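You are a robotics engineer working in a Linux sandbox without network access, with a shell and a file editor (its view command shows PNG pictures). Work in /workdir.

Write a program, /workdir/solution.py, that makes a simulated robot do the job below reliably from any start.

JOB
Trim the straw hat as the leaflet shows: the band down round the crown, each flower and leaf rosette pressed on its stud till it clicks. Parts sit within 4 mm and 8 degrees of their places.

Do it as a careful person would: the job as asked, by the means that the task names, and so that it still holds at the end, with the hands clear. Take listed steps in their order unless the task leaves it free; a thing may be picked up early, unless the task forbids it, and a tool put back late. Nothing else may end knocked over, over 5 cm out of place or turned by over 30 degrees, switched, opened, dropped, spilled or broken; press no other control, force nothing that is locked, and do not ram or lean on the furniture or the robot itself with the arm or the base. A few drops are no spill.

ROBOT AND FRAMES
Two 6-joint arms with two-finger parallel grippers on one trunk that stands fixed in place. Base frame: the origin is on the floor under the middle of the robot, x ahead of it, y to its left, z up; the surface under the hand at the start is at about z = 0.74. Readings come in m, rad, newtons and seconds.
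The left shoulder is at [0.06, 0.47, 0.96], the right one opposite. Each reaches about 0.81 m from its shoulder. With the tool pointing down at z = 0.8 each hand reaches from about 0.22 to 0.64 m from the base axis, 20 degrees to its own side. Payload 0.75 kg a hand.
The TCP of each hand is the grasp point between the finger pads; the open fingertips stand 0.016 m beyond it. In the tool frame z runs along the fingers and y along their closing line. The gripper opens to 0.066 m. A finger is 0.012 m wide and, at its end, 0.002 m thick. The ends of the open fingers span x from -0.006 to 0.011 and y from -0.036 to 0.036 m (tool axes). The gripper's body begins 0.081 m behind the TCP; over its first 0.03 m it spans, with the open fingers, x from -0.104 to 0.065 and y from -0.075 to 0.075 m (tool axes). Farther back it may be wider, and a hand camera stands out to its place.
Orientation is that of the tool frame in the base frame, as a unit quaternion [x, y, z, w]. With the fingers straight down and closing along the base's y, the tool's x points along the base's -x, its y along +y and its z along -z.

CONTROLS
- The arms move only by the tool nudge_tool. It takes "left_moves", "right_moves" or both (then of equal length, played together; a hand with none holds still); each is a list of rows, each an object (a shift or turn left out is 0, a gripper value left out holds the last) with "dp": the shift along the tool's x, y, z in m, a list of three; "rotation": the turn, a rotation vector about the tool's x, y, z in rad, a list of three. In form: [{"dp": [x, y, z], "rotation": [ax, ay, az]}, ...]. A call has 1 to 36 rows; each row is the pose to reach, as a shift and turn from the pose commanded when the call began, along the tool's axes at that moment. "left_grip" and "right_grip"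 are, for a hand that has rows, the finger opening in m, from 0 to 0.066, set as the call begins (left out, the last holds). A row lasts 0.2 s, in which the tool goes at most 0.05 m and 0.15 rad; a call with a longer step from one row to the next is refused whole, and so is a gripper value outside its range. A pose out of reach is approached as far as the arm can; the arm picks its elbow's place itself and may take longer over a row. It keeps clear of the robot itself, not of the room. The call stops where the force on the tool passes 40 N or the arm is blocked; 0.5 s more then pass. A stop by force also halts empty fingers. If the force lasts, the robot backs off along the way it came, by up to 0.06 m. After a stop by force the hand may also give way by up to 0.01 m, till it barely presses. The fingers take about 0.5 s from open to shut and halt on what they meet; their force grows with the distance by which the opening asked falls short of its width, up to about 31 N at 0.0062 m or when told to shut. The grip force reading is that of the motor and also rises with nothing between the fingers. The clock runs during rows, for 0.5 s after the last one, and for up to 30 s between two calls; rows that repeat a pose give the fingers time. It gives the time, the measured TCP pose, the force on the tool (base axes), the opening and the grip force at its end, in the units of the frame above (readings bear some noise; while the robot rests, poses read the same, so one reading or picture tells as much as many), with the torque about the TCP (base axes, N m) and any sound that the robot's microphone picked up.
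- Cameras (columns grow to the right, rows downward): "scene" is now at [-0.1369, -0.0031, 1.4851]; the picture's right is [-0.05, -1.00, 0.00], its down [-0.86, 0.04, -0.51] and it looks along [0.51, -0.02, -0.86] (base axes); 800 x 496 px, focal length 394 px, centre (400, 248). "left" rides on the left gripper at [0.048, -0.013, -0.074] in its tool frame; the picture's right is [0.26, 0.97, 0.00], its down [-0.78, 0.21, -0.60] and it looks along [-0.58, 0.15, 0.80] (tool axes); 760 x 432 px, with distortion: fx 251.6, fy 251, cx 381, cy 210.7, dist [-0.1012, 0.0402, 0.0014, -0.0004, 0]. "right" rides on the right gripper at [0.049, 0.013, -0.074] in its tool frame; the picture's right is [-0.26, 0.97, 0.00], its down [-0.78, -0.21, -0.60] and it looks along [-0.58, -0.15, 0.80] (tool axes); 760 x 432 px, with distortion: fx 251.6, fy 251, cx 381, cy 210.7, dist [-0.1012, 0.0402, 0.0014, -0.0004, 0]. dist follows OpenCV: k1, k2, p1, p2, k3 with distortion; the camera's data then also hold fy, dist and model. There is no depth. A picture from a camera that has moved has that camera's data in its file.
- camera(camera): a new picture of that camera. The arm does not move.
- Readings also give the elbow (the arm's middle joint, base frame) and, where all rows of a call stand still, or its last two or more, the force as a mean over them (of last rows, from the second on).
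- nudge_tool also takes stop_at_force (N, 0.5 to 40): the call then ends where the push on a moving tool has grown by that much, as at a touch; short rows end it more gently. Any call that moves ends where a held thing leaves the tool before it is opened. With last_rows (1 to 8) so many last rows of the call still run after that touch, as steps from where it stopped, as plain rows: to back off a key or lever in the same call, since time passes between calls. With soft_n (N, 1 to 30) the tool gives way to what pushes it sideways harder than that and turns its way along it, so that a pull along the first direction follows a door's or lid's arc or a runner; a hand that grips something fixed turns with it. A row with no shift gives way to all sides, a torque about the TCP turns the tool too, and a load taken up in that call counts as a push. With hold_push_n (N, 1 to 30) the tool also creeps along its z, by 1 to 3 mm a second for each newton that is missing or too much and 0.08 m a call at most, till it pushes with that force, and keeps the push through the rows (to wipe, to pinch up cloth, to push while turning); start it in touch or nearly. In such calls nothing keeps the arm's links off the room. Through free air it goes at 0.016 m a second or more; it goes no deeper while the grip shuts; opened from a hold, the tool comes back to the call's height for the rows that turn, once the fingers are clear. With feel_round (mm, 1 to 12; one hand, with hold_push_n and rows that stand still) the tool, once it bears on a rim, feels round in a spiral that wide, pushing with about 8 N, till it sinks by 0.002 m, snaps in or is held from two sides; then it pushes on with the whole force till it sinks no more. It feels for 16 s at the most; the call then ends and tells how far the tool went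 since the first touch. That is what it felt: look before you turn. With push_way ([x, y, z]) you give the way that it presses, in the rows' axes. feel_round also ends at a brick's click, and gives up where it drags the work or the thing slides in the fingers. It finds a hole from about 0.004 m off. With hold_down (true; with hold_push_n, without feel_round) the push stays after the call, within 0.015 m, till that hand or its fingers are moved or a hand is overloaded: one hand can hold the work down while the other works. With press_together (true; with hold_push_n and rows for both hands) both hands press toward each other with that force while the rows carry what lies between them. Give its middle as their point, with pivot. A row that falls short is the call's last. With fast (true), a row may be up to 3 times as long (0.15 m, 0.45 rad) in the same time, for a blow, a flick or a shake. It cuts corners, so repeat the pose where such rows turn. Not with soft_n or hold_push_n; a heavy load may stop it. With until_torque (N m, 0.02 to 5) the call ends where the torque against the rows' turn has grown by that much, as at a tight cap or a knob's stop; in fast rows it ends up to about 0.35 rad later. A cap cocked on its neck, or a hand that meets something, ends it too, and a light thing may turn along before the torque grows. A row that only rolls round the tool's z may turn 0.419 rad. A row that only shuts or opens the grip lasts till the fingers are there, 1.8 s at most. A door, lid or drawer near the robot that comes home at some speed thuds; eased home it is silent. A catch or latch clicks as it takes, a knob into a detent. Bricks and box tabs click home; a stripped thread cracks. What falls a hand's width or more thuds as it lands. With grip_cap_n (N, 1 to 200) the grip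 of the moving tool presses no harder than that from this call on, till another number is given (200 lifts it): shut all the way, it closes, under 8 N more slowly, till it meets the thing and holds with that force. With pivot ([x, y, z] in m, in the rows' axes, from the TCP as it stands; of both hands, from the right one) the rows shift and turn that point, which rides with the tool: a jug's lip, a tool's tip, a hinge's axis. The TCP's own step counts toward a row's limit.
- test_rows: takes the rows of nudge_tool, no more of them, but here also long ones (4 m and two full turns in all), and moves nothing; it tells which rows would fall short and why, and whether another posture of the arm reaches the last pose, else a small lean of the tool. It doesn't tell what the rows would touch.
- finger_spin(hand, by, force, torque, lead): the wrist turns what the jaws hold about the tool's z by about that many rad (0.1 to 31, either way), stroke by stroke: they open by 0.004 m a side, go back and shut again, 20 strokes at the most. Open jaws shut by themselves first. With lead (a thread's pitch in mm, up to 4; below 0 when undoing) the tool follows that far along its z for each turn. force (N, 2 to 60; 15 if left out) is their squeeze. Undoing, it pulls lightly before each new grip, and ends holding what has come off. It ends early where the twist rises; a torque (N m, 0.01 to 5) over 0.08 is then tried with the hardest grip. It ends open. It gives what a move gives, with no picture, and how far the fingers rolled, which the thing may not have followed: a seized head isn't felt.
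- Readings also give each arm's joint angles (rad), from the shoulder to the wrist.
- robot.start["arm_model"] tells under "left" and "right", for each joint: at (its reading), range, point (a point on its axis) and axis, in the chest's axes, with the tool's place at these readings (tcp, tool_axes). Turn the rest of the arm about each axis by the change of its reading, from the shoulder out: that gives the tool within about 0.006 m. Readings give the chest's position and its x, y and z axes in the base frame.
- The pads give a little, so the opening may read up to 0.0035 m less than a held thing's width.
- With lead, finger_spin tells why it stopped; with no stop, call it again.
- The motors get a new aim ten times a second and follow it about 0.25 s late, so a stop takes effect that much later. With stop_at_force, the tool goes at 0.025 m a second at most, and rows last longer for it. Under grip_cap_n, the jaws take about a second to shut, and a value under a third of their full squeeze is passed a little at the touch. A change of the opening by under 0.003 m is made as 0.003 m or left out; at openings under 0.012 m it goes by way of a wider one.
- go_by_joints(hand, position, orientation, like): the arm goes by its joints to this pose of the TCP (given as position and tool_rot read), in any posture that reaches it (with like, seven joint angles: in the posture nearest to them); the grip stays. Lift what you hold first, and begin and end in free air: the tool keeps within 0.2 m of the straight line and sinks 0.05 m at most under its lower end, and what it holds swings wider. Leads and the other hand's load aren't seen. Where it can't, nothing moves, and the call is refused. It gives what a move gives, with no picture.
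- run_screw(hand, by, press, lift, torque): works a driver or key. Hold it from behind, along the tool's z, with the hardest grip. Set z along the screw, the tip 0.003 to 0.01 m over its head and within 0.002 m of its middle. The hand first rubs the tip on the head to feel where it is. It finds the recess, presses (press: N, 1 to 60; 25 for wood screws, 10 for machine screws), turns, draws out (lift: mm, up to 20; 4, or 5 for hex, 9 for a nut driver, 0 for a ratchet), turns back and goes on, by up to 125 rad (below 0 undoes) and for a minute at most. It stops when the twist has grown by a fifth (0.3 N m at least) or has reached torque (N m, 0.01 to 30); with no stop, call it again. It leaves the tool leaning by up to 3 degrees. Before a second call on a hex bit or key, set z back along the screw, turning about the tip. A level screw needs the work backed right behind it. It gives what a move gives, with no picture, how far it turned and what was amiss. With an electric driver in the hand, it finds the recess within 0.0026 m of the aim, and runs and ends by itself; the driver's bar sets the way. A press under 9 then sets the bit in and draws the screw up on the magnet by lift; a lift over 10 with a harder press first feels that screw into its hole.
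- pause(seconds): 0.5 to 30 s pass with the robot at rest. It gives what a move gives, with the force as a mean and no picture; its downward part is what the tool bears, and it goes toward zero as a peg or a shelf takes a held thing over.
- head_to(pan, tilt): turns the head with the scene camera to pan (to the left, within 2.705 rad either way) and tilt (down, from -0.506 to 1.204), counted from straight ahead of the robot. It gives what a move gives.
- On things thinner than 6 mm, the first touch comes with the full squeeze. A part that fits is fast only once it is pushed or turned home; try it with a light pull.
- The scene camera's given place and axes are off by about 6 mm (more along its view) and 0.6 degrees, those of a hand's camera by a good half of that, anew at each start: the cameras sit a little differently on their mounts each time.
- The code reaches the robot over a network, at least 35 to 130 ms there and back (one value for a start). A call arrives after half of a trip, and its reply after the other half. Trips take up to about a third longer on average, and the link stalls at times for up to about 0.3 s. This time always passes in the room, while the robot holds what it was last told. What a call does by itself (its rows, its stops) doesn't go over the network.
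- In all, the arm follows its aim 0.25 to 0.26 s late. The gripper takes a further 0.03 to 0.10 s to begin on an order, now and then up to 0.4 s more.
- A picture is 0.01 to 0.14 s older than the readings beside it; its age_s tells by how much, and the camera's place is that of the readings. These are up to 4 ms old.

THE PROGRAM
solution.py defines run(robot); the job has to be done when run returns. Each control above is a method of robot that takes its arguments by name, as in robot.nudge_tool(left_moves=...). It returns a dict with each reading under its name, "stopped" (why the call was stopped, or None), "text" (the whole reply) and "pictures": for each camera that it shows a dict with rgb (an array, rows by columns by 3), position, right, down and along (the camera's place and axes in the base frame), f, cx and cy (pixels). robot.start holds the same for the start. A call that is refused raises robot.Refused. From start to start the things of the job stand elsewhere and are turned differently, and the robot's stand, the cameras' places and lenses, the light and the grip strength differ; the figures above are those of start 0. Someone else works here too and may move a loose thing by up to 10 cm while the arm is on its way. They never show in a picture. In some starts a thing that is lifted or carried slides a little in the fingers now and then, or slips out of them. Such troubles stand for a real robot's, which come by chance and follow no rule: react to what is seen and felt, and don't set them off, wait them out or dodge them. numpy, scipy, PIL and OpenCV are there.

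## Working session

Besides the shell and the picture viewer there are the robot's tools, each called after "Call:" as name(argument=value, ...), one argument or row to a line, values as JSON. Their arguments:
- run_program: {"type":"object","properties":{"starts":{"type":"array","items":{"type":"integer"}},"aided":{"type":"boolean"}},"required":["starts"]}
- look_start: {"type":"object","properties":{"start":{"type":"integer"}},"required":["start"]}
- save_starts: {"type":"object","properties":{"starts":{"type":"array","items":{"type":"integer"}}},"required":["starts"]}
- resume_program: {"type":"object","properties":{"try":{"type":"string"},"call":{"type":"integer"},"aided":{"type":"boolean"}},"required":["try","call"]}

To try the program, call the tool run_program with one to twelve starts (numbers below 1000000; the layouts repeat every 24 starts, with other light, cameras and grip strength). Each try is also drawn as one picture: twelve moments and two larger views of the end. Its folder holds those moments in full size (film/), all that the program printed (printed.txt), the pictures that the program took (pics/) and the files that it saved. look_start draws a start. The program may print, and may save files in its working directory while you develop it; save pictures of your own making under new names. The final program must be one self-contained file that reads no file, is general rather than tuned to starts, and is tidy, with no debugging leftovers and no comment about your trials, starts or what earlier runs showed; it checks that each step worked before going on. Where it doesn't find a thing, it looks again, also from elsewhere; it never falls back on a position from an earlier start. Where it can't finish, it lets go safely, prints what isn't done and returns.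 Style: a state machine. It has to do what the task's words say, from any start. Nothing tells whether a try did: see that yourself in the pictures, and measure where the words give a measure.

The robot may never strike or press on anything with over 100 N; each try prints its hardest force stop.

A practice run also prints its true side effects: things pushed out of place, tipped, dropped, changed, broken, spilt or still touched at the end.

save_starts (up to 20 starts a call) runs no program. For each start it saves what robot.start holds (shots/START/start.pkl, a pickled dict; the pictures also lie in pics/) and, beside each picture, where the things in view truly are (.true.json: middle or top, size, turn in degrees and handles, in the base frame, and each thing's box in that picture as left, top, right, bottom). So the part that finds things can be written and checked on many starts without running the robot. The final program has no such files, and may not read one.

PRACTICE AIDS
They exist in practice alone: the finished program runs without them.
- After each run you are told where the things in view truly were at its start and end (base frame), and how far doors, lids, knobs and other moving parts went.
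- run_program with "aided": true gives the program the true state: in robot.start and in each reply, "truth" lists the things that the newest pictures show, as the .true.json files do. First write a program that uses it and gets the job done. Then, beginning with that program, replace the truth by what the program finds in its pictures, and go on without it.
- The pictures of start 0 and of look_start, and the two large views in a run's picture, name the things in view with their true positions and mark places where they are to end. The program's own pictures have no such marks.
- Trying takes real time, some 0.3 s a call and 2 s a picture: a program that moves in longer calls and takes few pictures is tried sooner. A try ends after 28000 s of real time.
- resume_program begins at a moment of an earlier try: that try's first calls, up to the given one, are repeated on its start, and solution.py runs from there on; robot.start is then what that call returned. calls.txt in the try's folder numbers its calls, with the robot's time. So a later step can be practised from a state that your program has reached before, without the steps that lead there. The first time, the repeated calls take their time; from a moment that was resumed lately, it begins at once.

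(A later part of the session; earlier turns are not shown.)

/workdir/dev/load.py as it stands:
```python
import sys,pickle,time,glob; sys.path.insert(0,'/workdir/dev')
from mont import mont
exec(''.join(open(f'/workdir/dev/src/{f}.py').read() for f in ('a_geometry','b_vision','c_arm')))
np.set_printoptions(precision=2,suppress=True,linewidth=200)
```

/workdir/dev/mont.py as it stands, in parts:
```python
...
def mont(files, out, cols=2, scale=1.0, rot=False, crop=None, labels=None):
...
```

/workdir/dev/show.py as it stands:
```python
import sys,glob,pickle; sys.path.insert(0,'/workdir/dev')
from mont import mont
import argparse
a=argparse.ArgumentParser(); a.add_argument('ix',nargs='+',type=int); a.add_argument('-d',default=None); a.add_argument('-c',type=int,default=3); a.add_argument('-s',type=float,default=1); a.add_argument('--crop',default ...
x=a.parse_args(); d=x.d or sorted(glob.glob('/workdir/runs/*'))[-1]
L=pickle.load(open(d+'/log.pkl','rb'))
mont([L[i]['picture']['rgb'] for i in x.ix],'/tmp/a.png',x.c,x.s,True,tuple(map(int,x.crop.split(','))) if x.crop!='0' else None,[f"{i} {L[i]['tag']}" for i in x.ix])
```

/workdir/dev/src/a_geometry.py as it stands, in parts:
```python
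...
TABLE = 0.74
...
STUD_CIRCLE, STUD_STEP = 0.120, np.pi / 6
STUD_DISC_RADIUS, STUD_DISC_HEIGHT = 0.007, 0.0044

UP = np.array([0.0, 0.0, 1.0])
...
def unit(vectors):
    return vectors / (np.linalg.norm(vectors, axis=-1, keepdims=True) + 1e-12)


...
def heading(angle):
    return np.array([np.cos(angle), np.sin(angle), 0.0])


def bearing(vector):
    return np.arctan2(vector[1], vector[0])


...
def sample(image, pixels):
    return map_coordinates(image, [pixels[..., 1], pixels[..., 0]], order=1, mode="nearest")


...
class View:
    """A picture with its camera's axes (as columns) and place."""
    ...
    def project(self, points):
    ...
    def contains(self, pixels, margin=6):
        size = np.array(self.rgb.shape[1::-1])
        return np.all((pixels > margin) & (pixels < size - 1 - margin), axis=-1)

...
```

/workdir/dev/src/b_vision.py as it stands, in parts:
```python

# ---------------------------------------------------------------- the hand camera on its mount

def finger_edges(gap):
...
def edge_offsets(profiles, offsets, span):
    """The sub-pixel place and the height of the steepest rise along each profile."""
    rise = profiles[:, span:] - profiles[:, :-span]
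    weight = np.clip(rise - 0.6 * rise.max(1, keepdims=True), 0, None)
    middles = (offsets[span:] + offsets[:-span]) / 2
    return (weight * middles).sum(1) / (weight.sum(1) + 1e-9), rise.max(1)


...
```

View /workdir/start0/pics/000_scene.png

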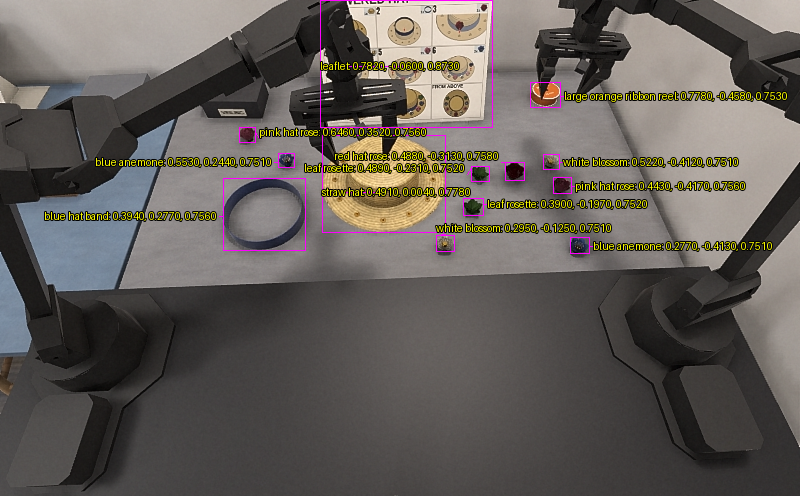

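```bash
cd /workdir; python -c "
import pickle
L=pickle.load(open('runs/011_start8/log.pkl','rb'))
print([(i,l['tag']) for i,l in enumerate(L)])"; python dev/show.py 0 1 2 3 4 5 6 7 -c 4 -s 1; cat dev/mont.py; cat shots/0/pics/000_scene.true.json | head -c 3000
```

```text
[(0, 'hover'), (1, 'down'), (2, 'grip'), (3, 'lift'), (4, 'over'), (5, 'in'), (6, 'pushed'), (7, 'away'), (8, 'hover'), (9, 'down'), (10, 'grip'), (11, 'lift'), (12, 'over'), (13, 'in'), (14, 'pushed'), (15, 'away'), (16, 'hover'), (17, 'down'), (18, 'grip'), (19, 'lift'), (20, 'over'), (21, 'in'), (22, 'pushed'), (23, 'away'), (24, 'hover'), (25, 'down'), (26, 'grip'), (27, 'lift'), (28, 'over'), (29, 'in'), (30, 'pushed'), (31, 'away'), (32, 'hover'), (33, 'down'), (34, 'grip'), (35, 'lift'), (36, 'over'), (37, 'in'), (38, 'pushed'), (39, 'away'), (40, 'hover'), (41, 'down'), (42, 'grip'), (43, 'lift'), (44, 'over'), (45, 'in'), (46, 'pushed'), (47, 'away')]
import sys
from PIL import Image, ImageDraw
def mont(files, out, cols=2, scale=1.0, rot=False, crop=None, labels=None):
    ims=[]
    for i,f in enumerate(files):
        im=Image.open(f).convert('RGB') if isinstance(f,str) else Image.fromarray(f)
        if crop: im=im.crop(crop)
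        if rot: im=im.rotate(180)
        if scale!=1: im=im.resize((int(im.width*scale),int(im.height*scale)),Image.BICUBIC)
        lab=labels[i] if labels else (f.split('/')[-1] if isinstance(f,str) else str(i))
        ImageDraw.Draw(im).text((3,3),lab,fill=(255,255,0))
        ims.append(im)
    w=max(i.width for i in ims); h=max(i.height for i in ims)
    rows=(len(ims)+cols-1)//cols
    W=Image.new('RGB',(w*cols,h*rows))
    for i,im in enumerate(ims): W.paste(im,((i%cols)*w,(i//cols)*h))
    W.save(out)
if __name__=='__main__':
    import argparse
    a=argparse.ArgumentParser(); a.add_argument('files',nargs='+'); a.add_argument('-o',default='/tmp/a.png'); a.add_argument('-c',type=int,default=2); a.add_argument('-s',type=float,default=1); a.add_argument('-r',action='store_true'); a.add_argument('--crop',default=None)
    x=a.parse_args(); mont(x.files,x.o,x.c,x.s,x.r,tuple(map(int,x.crop.split(','))) if x.crop else None)
{"time_s": 0.0, "things": [{"name": "straw hat", "centre": [0.491, 0.004, 0.778], "size": [0.3, 0.3, 0.076], "yaw": -92.0, "tilt": 0, "foot_top_z": [0.74, 0.816], "box": [322, 135, 445, 232]}, {"name": "blue hat band", "centre": [0.394, 0.277, 0.756], "size": [0.177, 0.177, 0.032], "yaw": -86.0, "tilt": 0, "foot_top_z": [0.74, 0.772], "box": [223, 178, 305, 250]}, {"name": "leaf rosette", "centre": [0.39, -0.197, 0.752], "size": [0.042, 0.044, 0.024], "yaw": 66.0, "tilt": 0, "foot_top_z": [0.74, 0.763], "box": [463, 198, 483, 215]}, {"name": "blue anemone", "centre": [0.277, -0.413, 0.751], "size": [0.039, 0.039, 0.022], "yaw": -39.0, "tilt": 0, "foot_top_z": [0.74, 0.762], "box": [570, 237, 589, 253]}, {"name": "pink hat rose", "centre": [0.646, 0.352, 0.756], "size": [0.04, 0.04, 0.032], "yaw": 0.0, "tilt": 0, "foot_top_z": [0.74, 0.772], "box":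 [239, 127, 255, 142]}, {"name": "white blossom", "centre": [0.522, -0.412, 0.751], "size": [0.039, 0.039, 0.022], "yaw": 106.0, "tilt": 0, "foot_top_z": [0.74, 0.762], "box": [543, 154, 559, 169]}, {"name": "red hat rose", "centre": [0.488, -0.313, 0.758], "size": [0.046, 0.046, 0.036], "yaw": -61.0, "tilt": 0, "foot_top_z": [0.74, 0.776], "box": [505, 162, 524, 180]}, {"name": "white blossom", "centre": [0.295, -0.125, 0.751], "size": [0.039, 0.039, 0.022], "yaw": 92.0, "tilt": 0, "foot_top_z": [0.74, 0.762], "box": [436, 235, 454, 251]}, {"name": "pink hat rose", "centre": [0.443, -0.417, 0.756], "size": [0.04, 0.04, 0.032], "yaw": 85.0, "tilt": 0, "foot_top_z": [0.74, 0.772], "box": [553, 177, 571, 193]}, {"name": "blue anemone", "centre": [0.553, 0.244, 0.751], "size": [0.039, 0.039, 0.022], "yaw": -76.0, "tilt": 0, "foot_top_z": [0.74, 0.762], "box": [278, 153, 294, 167]}, {"name": "leaf rosette", "centre": [0.489, -0.231, 0.752], "size": [0.042, 0.044, 0.024], "yaw": -108.0, "tilt": 0, "foot_top_z": [0.74, 0.763], "box": [471, 166, 489, 181]}, {"name": "large orange ribbon reel", "centre": [0.778, -0.458, 0.753], "size": [0.076, 0.076, 0.026], "yaw": -70.0, "tilt": 0, "foot_top_z": [0.74, 0.766], "box": [530, 82, 560, 107]}, {"name": "leaflet", "centre": [0.782, -0.06, 0.873], "size": [0.42, 0.193, 0.265], "yaw": -89.0, "tilt": 0, "foot_top_z": [0.74, 1.005], "box": [320, 0, 492, 127]}]}
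```

View /tmp/a.png

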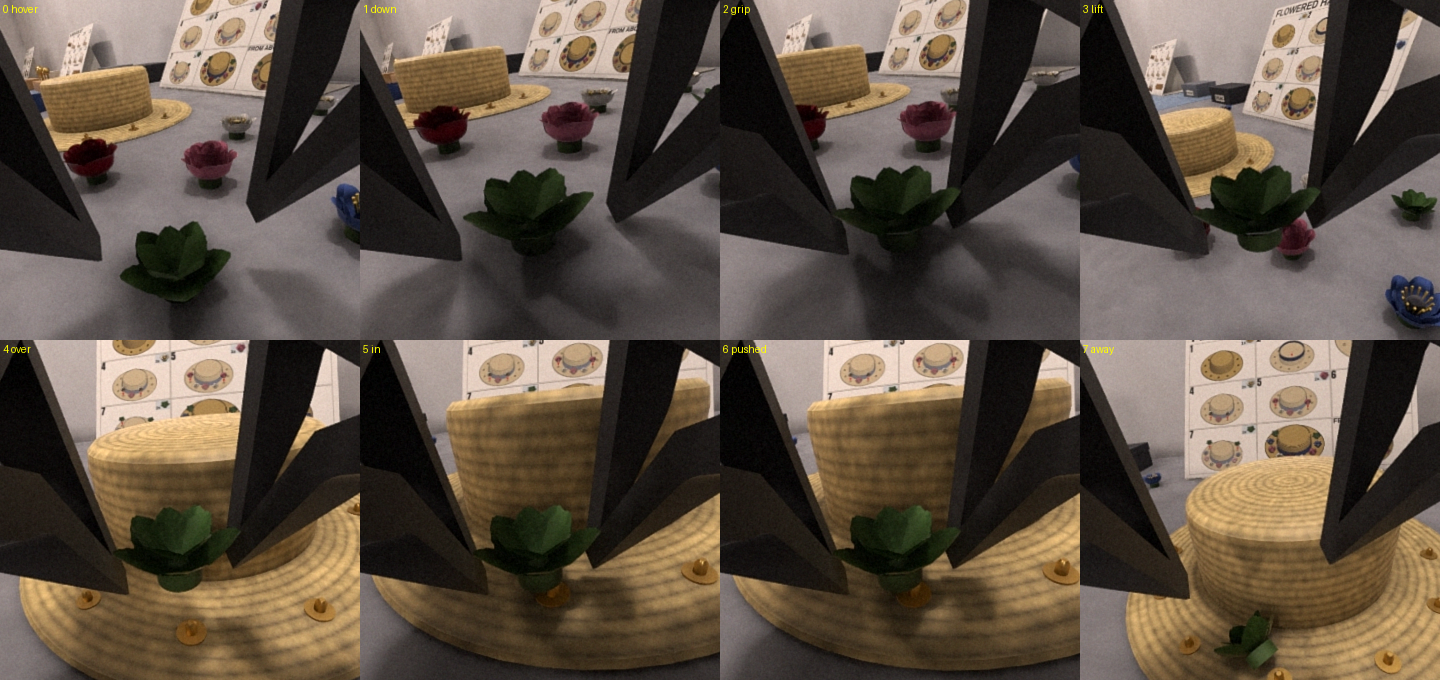

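```bash
cd /workdir; python - <<'E'
import sys; sys.path.insert(0,'dev')
from load import *
L=pickle.load(open('runs/011_start8/log.pkl','rb'))
ims=[];lab=[]
for i in (2,4,10,12,18,20,26,28,34,36,42,44):
    l=L[i]; m=View(l['picture'],*l['mount']); px=m.project(np.array([0.0065,0,0.012])).astype(int)
    im=l['picture']['rgb'][px[1]-62:px[1]+50,px[0]-60:px[0]+60]
    ims.append((255*(im/255.)**0.6).astype(np.uint8)); lab.append(str(i))
mont(ims,'/tmp/a.png',4,3,True,None,lab)
E
```

```text
(no output)
```

View /tmp/a.png

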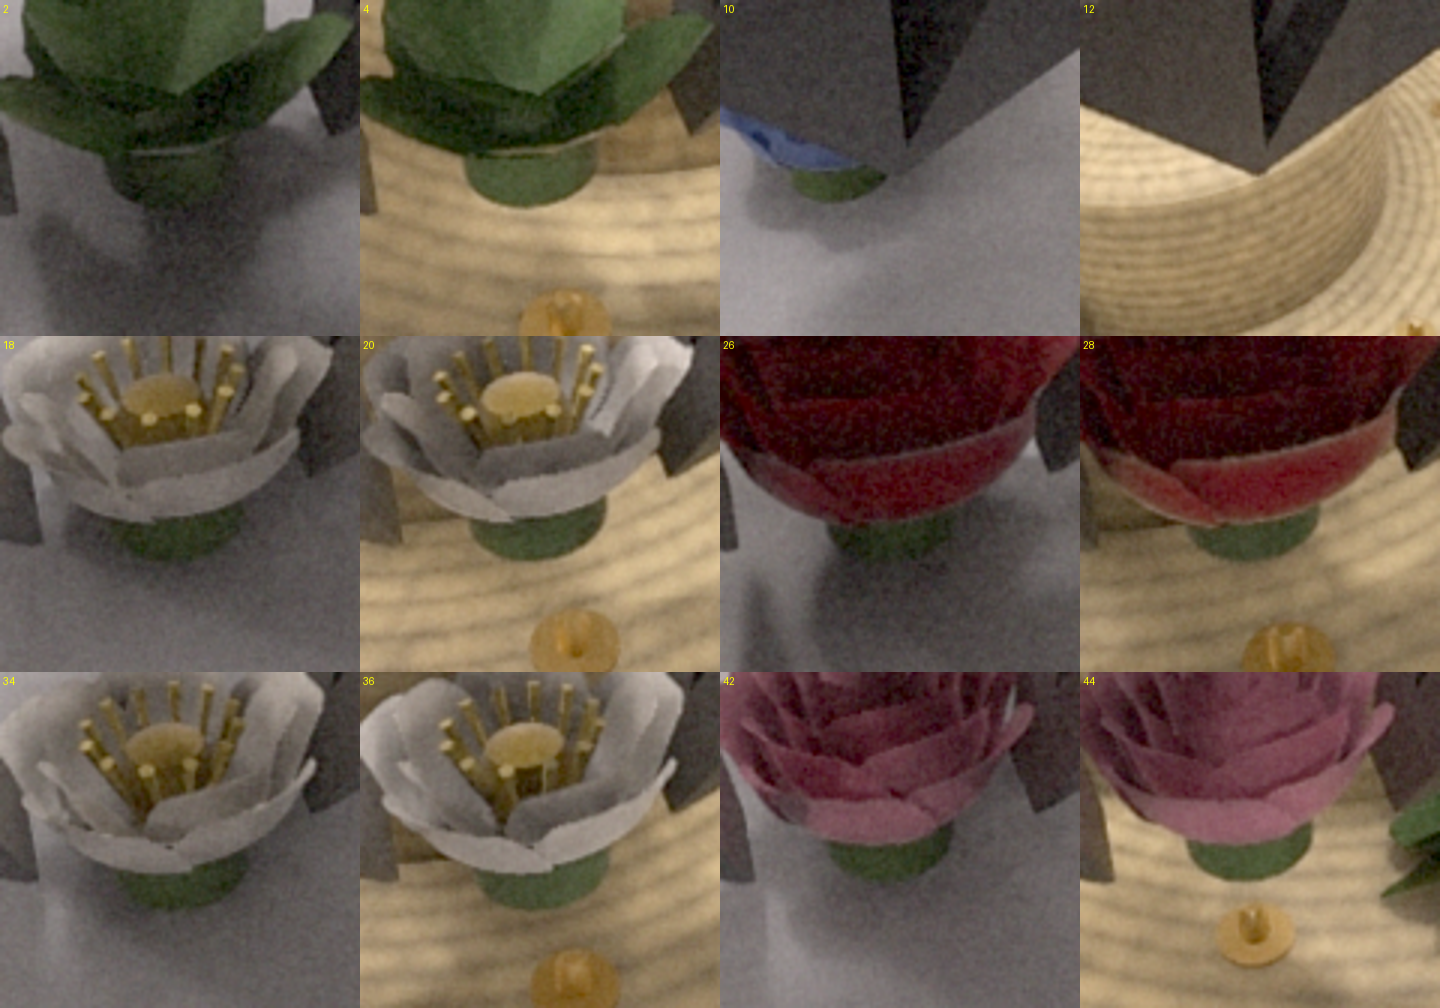

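```bash
cd /workdir; cat >> dev/src/b_vision.py <<'E'


# ---------------------------------------------------------------- a flower in the fingers

def find_foot(view, guess, search, doubt):
    """Finds the middle of the underside of an upright flower's green foot by its front rim.

    doubt is the expected error of the guess along the line of sight. Gives None without a fit.
    """
    image = cv2.GaussianBlur(view.rgb.astype(np.float32), (0, 0), 0.6)
    soft = cv2.GaussianBlur(image, (0, 0), 1.0) + 6
    green = np.clip(np.log(soft[..., 1] / np.maximum(soft[..., 0], soft[..., 2])), 0.0, 0.25)
    sight = unit(guess - view.place)
    side = unit(np.cross(UP, sight))
    angles = bearing(-sight) + np.radians(np.arange(-84, 85, 4))
    rim = FOOT_RADIUS * np.array([heading(angle) for angle in angles])

    def outline(middle):
        pixels = view.project(middle + rim)
        way = unit(np.gradient(pixels, axis=0))
        outward = np.c_[way[:, 1], -way[:, 0]]
        return pixels, outward * np.sign(np.sum(outward * (pixels - view.project(middle))))

    steps = np.arange(-search, search + 1e-6, 0.0005)
    shifts = (steps[:, None, None] * side + steps[None, :, None] * np.cross(sight, side)).reshape(-1, 3)
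    outward = outline(guess)[1][5:-5]
    pixels = view.project(guess + shifts[:, None] + rim[5:-5])
    score = (sample(green, pixels - 2.5 * outward) - sample(green, pixels + 2.5 * outward)).mean(1)
    if score.max() < 0.09:
        return None
    middle = guess + shifts[score.argmax()]

    def misfit(middle, edges):
        pixels, outward = outline(middle)
        return np.r_[np.sum((edges - pixels) * outward, 1)[good], 0.3 * (middle - guess) @ sight / doubt]

    for width in (4, 3, 3):
        pixels, outward = outline(middle)
        offsets = np.arange(-width, width + 0.01, 0.25)
        across = pixels[:, None] + outward[:, None] * offsets[:, None]
        found, rise = edge_offsets(sample(image[..., 0] + image[..., 1], across), offsets, 6)
        edges = pixels + outward * found[:, None]
        beyond = sample(soft[..., 1], edges + 3 * outward) / sample(soft[..., 0], edges + 3 * outward)
        good = ((sample(green, edges - 2.5 * outward) > 0.08) & (beyond > 0.65) & (beyond < 1.1)
                & (rise > 0.4 * np.median(rise)))
        if good.sum() < 18:
            return None
        fit = least_squares(misfit, middle, args=(edges,), loss="cauchy", f_scale=0.4, x_scale=0.001)
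        middle = fit.x
    find_foot.debug = edges[good], fit.fun
    return middle if np.sum(np.abs(fit.fun) < 0.6) >= 18 else None
E
sed -i 's/^STUD_DISC_RADIUS, STUD_DISC_HEIGHT = 0.007, 0.0044/&\nFOOT_RADIUS = 0.009/' dev/src/a_geometry.py
python - <<'E'
import sys; sys.path.insert(0,'dev')
from load import *
L=pickle.load(open('runs/011_start8/log.pkl','rb'))
ims=[];lab=[]
for i,l in enumerate(L):
    if l['tag'] not in('grip','lift','over','in','pushed') or l['gap']<0.02: continue
    v=View(l['picture'],l['axes'],l['place']); g=l['p']+l['R']@[0.0065,0,0.0195]
    f=find_foot(v,g,0.008,0.02)
    if f is None: print(i,l['tag'],None); continue
    e,r=find_foot.debug
    t=min(l['truth'],key=lambda t:np.linalg.norm(t['centre']-f))
    print(i,l['tag'],t['name'],'tool',l['R'].T@(f-l['p'])*1000,'h %.1f'%((f[2]-TABLE)*1000),'true',(np.r_[t['centre'][:2],t['foot_top_z'][0]]-f)*1000,t['tilt'],len(e),'rms %.2f'%np.sqrt(np.mean(r[:-1]**2)))
    if l['tag'] in('over','pushed'):
        px=v.project(f).astype(int); im=cv2.resize((255*(v.rgb[px[1]-35:px[1]+35,px[0]-40:px[0]+40]/255.)**0.6).astype(np.uint8),None,fx=4,fy=4,interpolation=cv2.INTER_CUBIC)
        for q in e: cv2.circle(im,tuple(np.round((q-px+[40.5,35.5])*4).astype(int)),1,(255,0,255),-1)
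        ims.append(im);lab.append(str(i))
mont(ims,'/tmp/a.png',4,1,True,None,lab)
E
```

```text
2 grip None
3 lift None
4 over None
5 in leaf rosette tool [ 16.83   5.7  -22.47] h 45.9 true [ 27.65   1.73 -34.85] 0 28 rms 0.91
6 pushed leaf rosette tool [ 20.31   6.05 -29.65] h 50.7 true [ 33.45   4.38 -39.72] 0 27 rms 0.73
18 grip None
19 lift white blossom tool [ 7.07 -0.08 18.37] h 97.1 true [ 1.23  0.49 -0.12] 0 24 rms 0.06
20 over None
21 in None
22 pushed None
26 grip None
27 lift red hat rose tool [ 4.63 -0.21 24.75] h 98.9 true [ 0.87 -4.74  2.13] 1 21 rms 0.08
28 over None
29 in None
30 pushed None
34 grip white blossom tool [ 5.66 -1.44 27.75] h -5.6 true [-4.5  -1.89  5.6 ] 0 21 rms 0.53
35 lift white blossom tool [ 8.33 -0.29 19.6 ] h 101.3 true [ 1.91 -0.36 -0.27] 0 25 rms 0.07
36 over None
37 in None
38 pushed None
42 grip pink hat rose tool [ 1.62 -0.7  26.23] h -0.6 true [ 1.79 -1.69  0.57] 0 29 rms 0.48
43 lift pink hat rose tool [ 1.21 -0.8  27.24] h 105.7 true [ 1.22 -1.76  1.28] 0 29 rms 0.06
44 over None
45 in None
46 pushed None
```

View /tmp/a.png

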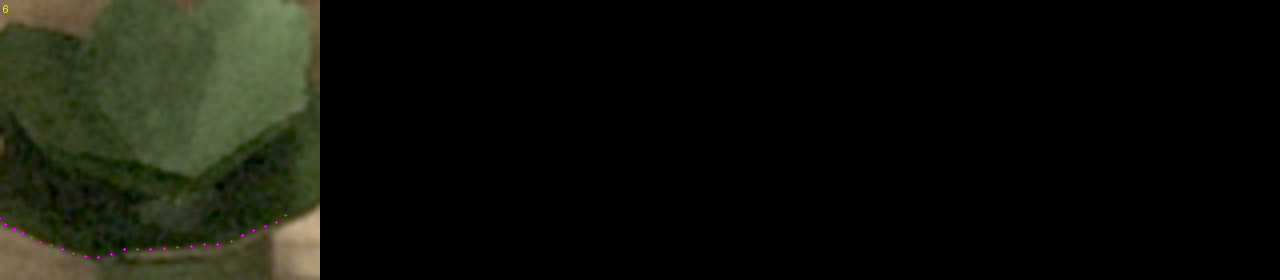

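```bash
cd /workdir; python - <<'E'
import sys; sys.path.insert(0,'dev')
from load import *
L=pickle.load(open('runs/011_start8/log.pkl','rb'))
for i in (4,20,28,44,19,18):
    l=L[i]; v=View(l['picture'],l['axes'],l['place']); g=l['p']+l['R']@[0.0065,0,0.0195]
    px=v.project(g).astype(int); print(i,px)
    a=v.rgb[px[1]-24:px[1]+2,px[0]-5:px[0]+1].mean(1).astype(int).T
    for r in a: print(' '.join('%3d'%x for x in r))
E
```

```text
4 [378 158]
128 135 144 149 155 156 152 145 134 136 147 160 168 155  92  47  37  36  34  34  35  34  35  37  36  36
 99 104 111 116 123 123 120 113 106 108 116 128 137 131  78  44  40  40  40  41  40  40  44  45  42  44
 63  66  72  73  79  80  79  75  67  68  75  82  91  87  42  15  16  19  17  18  18  16  19  22  19  20
20 [378 158]
105 103 110 116 118 114 109  91  55  31  30  31  30  30  28  29  26  25  25  25  26  22  40  84  90  90
 80  79  85  92  93  89  85  74  47  31  34  36  35  33  33  34  30  28  28  28  27  22  37  77  78  78
 47  45  53  57  58  56  54  47  25  12  16  19  18  16  15  17  15  13  14  14  13   9  25  66  68  68
28 [378 158]
 86  85  83  81  80  74  69  60  44  32  25  25  25  23  25  25  26  24  23  25  34  62  62  54  54  53
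 64  63  62  61  62  57  54  49  38  31  28  28  27  27  27  27  29  27  25  25  26  43  34  19  12   7
 39  38  39  37  37  34  33  29  20  16  14  14  13  12  13  13  14  13   9   9  11  30  22  12   9   8
44 [378 158]
117 121 128 133 135 133 128 127 135 142 148 152 144 101  55  39  38  37  38  36  35  33  35  35  37  47
 77  81  86  91  94  96  98  98 107 114 118 123 120  86  51  42  45  44  46  45  43  42  42  42  41  41
 25  27  32  37  43  49  57  64  72  76  81  84  83  54  23  17  20  21  22  20  19  18  19  19  19  25
19 [378 158]
 94  96  95  95  95  97  98  77  46  34  33  35  36  35  37  37  35  33  37  37  34  31  46  99 110 111
 88  88  86  87  88  88  89  73  48  39  40  41  43  42  44  44  43  41  43  43  40  34  45  92  99  99
 87  87  86  86  87  88  89  68  35  22  20  22  25  22  24  23  22  21  22  23  20  17  32  82  91  91
18 [378 158]
 32  31  30  27  26  24  21  18  15  13  17  15  15  15  16  16  16  17  17  18  19  19  27  59  60  60
 29  26  27  23  22  20  19  19  17  16  20  18  19  18  19  20  21  21  20  21  20  19  25  54  53  52
 28  27  25  22  21  22  18  15  11   8   9   7   8   7   8   8   7   8   9   9  10  10  18  49  48  47
```

```bash
cd /workdir; python - <<'E'
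import sys; sys.path.insert(0,'dev')
from load import *
ims=[]
for s in range(24):
    st=pickle.load(open(f'shots/{s}/start.pkl','rb')); o=[]
    for c in ('scene','left','right'):
        v=View(st['pictures'][c]); P=np.array([[x,y,TABLE] for x in np.arange(0.3,0.65,0.02) for y in np.arange(-0.5,0.4,0.02)]); px=v.project(P); px=px[v.contains(px)].astype(int)
        col=v.rgb[px[:,1],px[:,0]].astype(float); col=col[(col.mean(1)>70)&(col[:,1]<1.3*col[:,2])]; m=np.median(col,0); o.append(np.r_[m[1],np.median(col[:,0]/col[:,1]),np.median(col[:,2]/col[:,1])])
    print(s,*o); ims.append(st['pictures']['scene']['rgb'])
mont(ims,'/tmp/a.png',4,0.6,False,(100,20,700,320))
E
```

```text
0 [135.     1.04   0.99] [146.     1.04   0.95] [140.     1.04   0.96]
1 [131.     1.03   0.98] [133.     1.02   0.97] [112.     1.03   0.97]
2 [118.     0.96   1.12] [130.     1.01   1.04] [136.     0.95   1.08]
3 [154.     1.02   1.07] [186.     0.98   1.06] [154.     1.01   1.07]
4 [105.     0.98   0.99] [146.     1.01   0.99] [117.     1.07   0.96]
5 [119.     0.94   1.06] [126.     0.98   1.05] [97.    0.99  1.05]
6 [133.     1.05   1.  ] [158.     1.01   1.02] [131.     1.03   1.  ]
7 [150.     1.02   0.99] [191.     1.01   0.99] [185.     1.     1.01]
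8 [115.     1.04   0.99] [136.     1.04   0.99] [126.5    1.08   0.99]
9 [119.     0.97   1.06] [128.     0.94   1.07] [134.     1.02   1.03]
10 [255.   1.   1.] [172.     1.03   1.01] [148.5    1.02   1.01]
11 [129.     0.96   1.06] [152.     0.96   1.06] [161.     0.96   1.04]
12 [127.     0.96   1.06] [151.     0.97   1.07] [139.     0.95   1.06]
13 [135.     0.88   1.15] [140.     0.97   1.11] [126.     0.99   1.08]
14 [147.     1.03   0.98] [186.     1.05   0.98] [155.     0.99   1.01]
15 [136.     0.99   1.04] [150.     1.04   1.01] [148.     0.99   1.01]
16 [118.     1.03   0.97] [116.     1.03   0.98] [114.     1.07   0.96]
17 [145.     1.04   0.99] [158.     0.99   1.02] [117.     1.01   1.  ]
18 [138.     1.03   1.  ] [155.     0.97   1.01] [128.     1.04   0.99]
19 [125.     1.02   0.95] [139.     0.96   1.01] [136.     1.     0.99]
20 [120.     1.01   1.02] [130.     0.96   1.07] [140.     1.01   1.04]
21 [120.     1.01   1.01] [129.     1.     1.01] [113.     1.     1.02]
22 [106.     1.07   0.98] [132.5    1.03   1.  ] [119.     1.03   0.97]
23 [132.     0.97   1.05] [138.     1.01   1.03] [133.     0.98   1.07]
```

View /tmp/a.png

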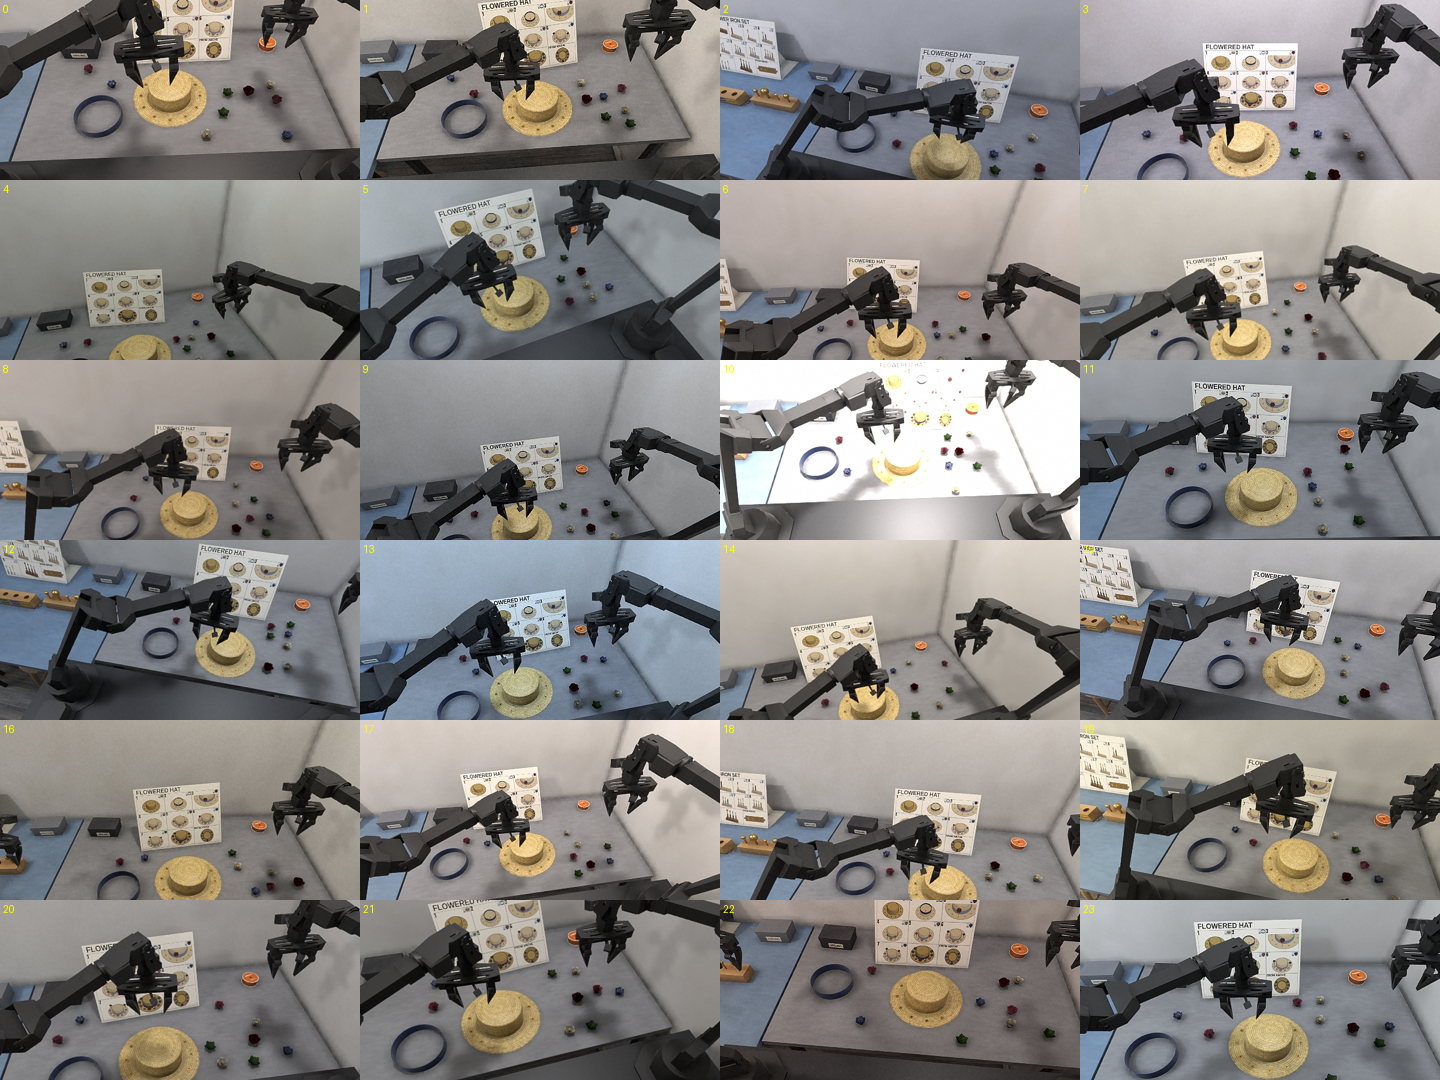

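```bash
cd /workdir; python - <<'E'
import re
p='dev/src/b_vision.py'; s=open(p).read()
s=s.replace('''# ---------------------------------------------------------------- the hand camera on its mount
''','''# ---------------------------------------------------------------- the cameras

def colour_gains(view):
    """The gains on red, green and blue that make the table grey."""
    pixels = view.project([[x, y, TABLE] for x in np.arange(0.25, 0.7, 0.01) for y in np.arange(-0.55, 0.4, 0.01)])
    columns, rows = pixels[view.contains(pixels)].astype(int).T
    colours = view.rgb[rows, columns].astype(np.float32)
    colours = colours[(colours.min(1) > 60) & (colours.max(1) < np.minimum(1.45 * colours.min(1), 250))]
    if len(colours) < 30:
        return np.ones(3, np.float32)
    return np.median(colours[:, 1:2] / colours, axis=0)

''')
s=s.replace('''0.0, 0.25)
    sight''','''-0.05, 0.2)
    sight''')
s=s.replace("(sample(green, edges - 2.5 * outward) > 0.08) & (beyond > 0.65) & (beyond < 1.1)","(sample(green, edges - 2.5 * outward) > 0.05) & (beyond > 0.65) & (beyond < 1.08)")
open(p,'w').write(s)
E
cat > dev/t_foot.py <<'E'
import sys; sys.path.insert(0,'/workdir/dev')
from load import *
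L=pickle.load(open('runs/011_start8/log.pkl','rb'))
ims=[];lab=[]
G=colour_gains(View(L[3]['picture'],L[3]['axes'],L[3]['place'])); print(G)
for i,l in enumerate(L):
    if l['tag'] not in('grip','lift','over','in','pushed') or l['gap']<0.02: continue
    v=View(dict(l['picture'],rgb=l['picture']['rgb']*G),l['axes'],l['place']); g=l['p']+l['R']@[0.0065,0,0.0195]
    f=find_foot(v,g,0.008,0.02)
    if f is None: print(i,l['tag'],None); continue
    e,r=find_foot.debug
    t=min(l['truth'],key=lambda t:np.linalg.norm(t['centre']-f))
    print(i,l['tag'],t['name'],'tool',l['R'].T@(f-l['p'])*1000,'h %.1f'%((f[2]-TABLE)*1000),'true',(np.r_[t['centre'][:2],t['foot_top_z'][0]]-f)*1000,t['tilt'],len(e),'rms %.2f'%np.sqrt(np.mean(r[:-1]**2)))
    if l['tag'] in('over','pushed'):
        px=v.project(f).astype(int); im=cv2.resize((255*(v.rgb[px[1]-35:px[1]+35,px[0]-40:px[0]+40]/255.)**0.6).astype(np.uint8),None,fx=4,fy=4,interpolation=cv2.INTER_CUBIC)
        for q in e: cv2.circle(im,tuple(np.round((q-px+[40.5,35.5])*4).astype(int)),1,(255,0,255),-1)
        ims.append(im);lab.append(str(i))
mont(ims,'/tmp/a.png',5,1,True,None,lab)
E
python dev/t_foot.py
```

```text
[0.92 1.   1.01]
2 grip leaf rosette tool [ 3.24 -0.54 22.56] h -1.4 true [ 1.1  -4.7   1.36] 1 36 rms 0.91
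3 lift leaf rosette tool [ 3.54 -0.31 21.39] h 101.1 true [ 1.39 -4.18  0.88] 0 31 rms 0.08
4 over leaf rosette tool [ 3.73 -0.31 20.94] h 36.8 true [-3.03 -2.45 -0.77] 0 33 rms 0.08
5 in None
6 pushed None
18 grip white blossom tool [ 5.27 -0.86 23.75] h -3.5 true [-2.38  0.22  3.47] 0 41 rms 0.58
19 lift white blossom tool [ 6.78 -0.21 19.19] h 96.5 true [0.63 0.43 0.52] 0 42 rms 0.08
20 over white blossom tool [ 5.78 -0.53 21.98] h 32.9 true [-0.67 -3.72  2.09] 0 20 rms 0.15
21 in None
22 pushed None
26 grip red hat rose tool [ 3.44 -0.41 28.75] h -5.7 true [ 0.49 -7.67  5.67] 0 30 rms 0.78
27 lift red hat rose tool [ 5.66  0.1  21.94] h 101.0 true [ 1.29 -2.65  0.  ] 1 35 rms 0.09
28 over red hat rose tool [ 4.81 -0.23 24.43] h 30.3 true [ 0.16 -3.44  1.67] 1 28 rms 0.16
29 in None
30 pushed None
34 grip white blossom tool [ 6.38 -1.23 25.73] h -4.0 true [-3.08 -1.42  4.05] 0 39 rms 0.48
35 lift white blossom tool [ 7.98 -0.45 20.67] h 100.4 true [ 1.16 -0.55  0.55] 0 42 rms 0.08
36 over white blossom tool [ 7.91 -0.47 20.89] h 33.8 true [ 0.78 -1.53  0.21] 1 39 rms 0.21
37 in None
38 pushed white blossom tool [ 5.87 -0.73 27.17] h 5.8 true [ 1.54 -5.65  3.24] 6 24 rms 0.64
42 grip pink hat rose tool [ 0.89 -0.9  28.3 ] h -2.2 true [ 0.41 -2.13  2.23] 0 38 rms 0.61
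43 lift pink hat rose tool [ 1.27 -0.79 27.08] h 105.8 true [ 1.32 -1.72  1.16] 0 41 rms 0.06
44 over pink hat rose tool [ 1.45 -0.65 26.53] h 38.5 true [-1.27 -2.14 -0.55] 1 38 rms 0.11
45 in None
46 pushed None
```

View /tmp/a.png

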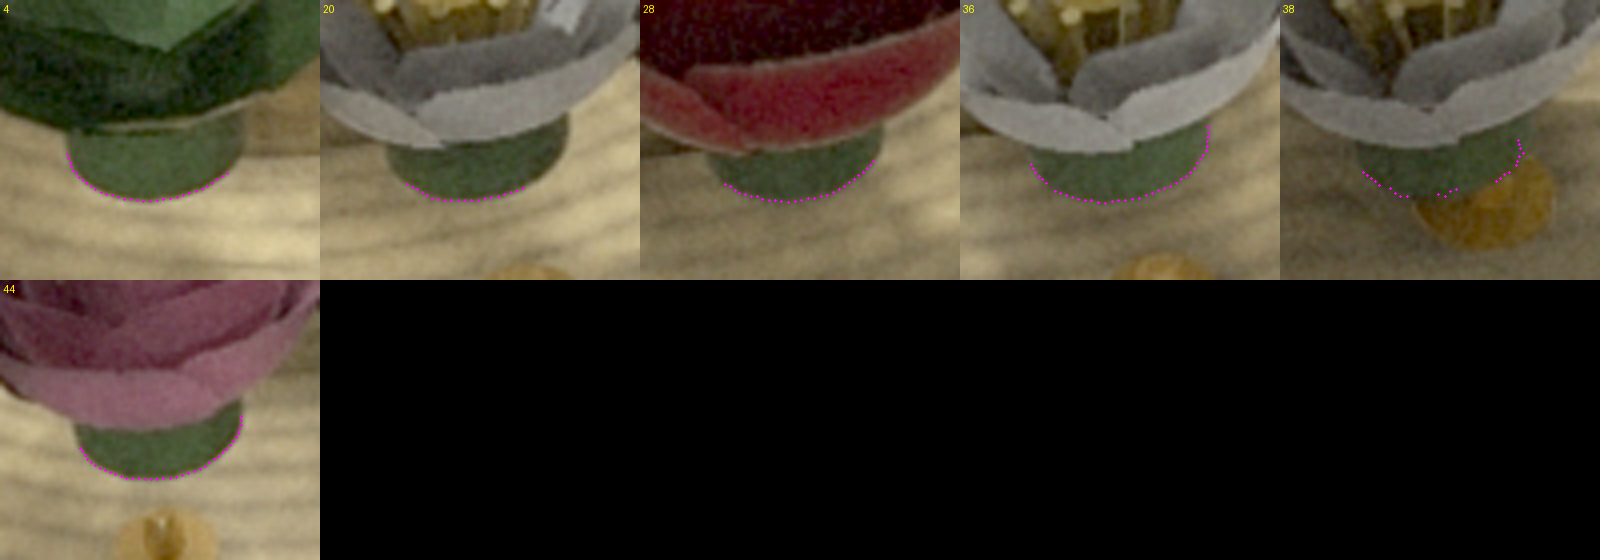

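```bash
cd /workdir; python - <<'E'
import numpy as np
np.set_printoptions(precision=3,suppress=True,linewidth=200)
T=np.load('runs/011_start8/trace.npy'); T=T[T[:,0]<0]
q,c,tau,F,sag=T[:,2:8],T[:,8:14],T[:,14:20],T[:,20:23],T[:,23:29]
print(len(T))
for j in range(6):
    d=np.diff(q[:,j]-c[:,j]); t=np.diff(tau[:,j]); ok=(np.abs(np.diff(q,axis=0)).max(1)<0.03)&(np.abs(np.diff(c,axis=0)).max(1)<0.04)
    k=np.sum(d[ok]*t[ok])/np.sum(d[ok]**2); print(j,ok.sum(),'K',k,'res',np.std(t[ok]-k*d[ok]),'sd',np.std(t[ok]))
    e=q[:,j]-c[:,j]-tau[:,j]/k
    s=slice(0,40); A=np.c_[sag[:,j],np.ones(len(T))]; x=np.linalg.lstsq(A,e,rcond=None)[0]; print('    sag fit',x,np.degrees(np.std(e-A@x)),np.degrees(np.median(np.abs(e-A@x))))
E
```

```text
307
0 174 K 10.260064302365873 res 0.37700811757814645 sd 0.377594999989896
    sag fit [0.    0.004] 1.5943560654720816 1.1293984986586953
1 174 K 85.56372227541584 res 0.8804929073020268 sd 1.237463193653153
    sag fit [ 3.05  -0.045] 1.6541393318135678 0.9685963345288915
2 174 K 51.225006597647095 res 0.8685094041637652 sd 0.9365740057999864
    sag fit [-8.716  0.053] 2.5778285594379993 0.7959013593845199
3 174 K 5.871016265177349 res 0.14882665676898424 sd 0.15374433770474538
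    sag fit [-2.72  -0.086] 27.961960065616147 6.9114723719603175
4 174 K 23.79041479606317 res 0.49074074999748735 sd 0.5069027655527866
    sag fit [0.071 0.016] 2.0091854119941575 0.8533113164459637
5 174 K 1.5560933182879009 res 0.041880540416162536 sd 0.04374426522978407
    sag fit [0.    0.095] 27.632482566182137 7.1406778377487194
```

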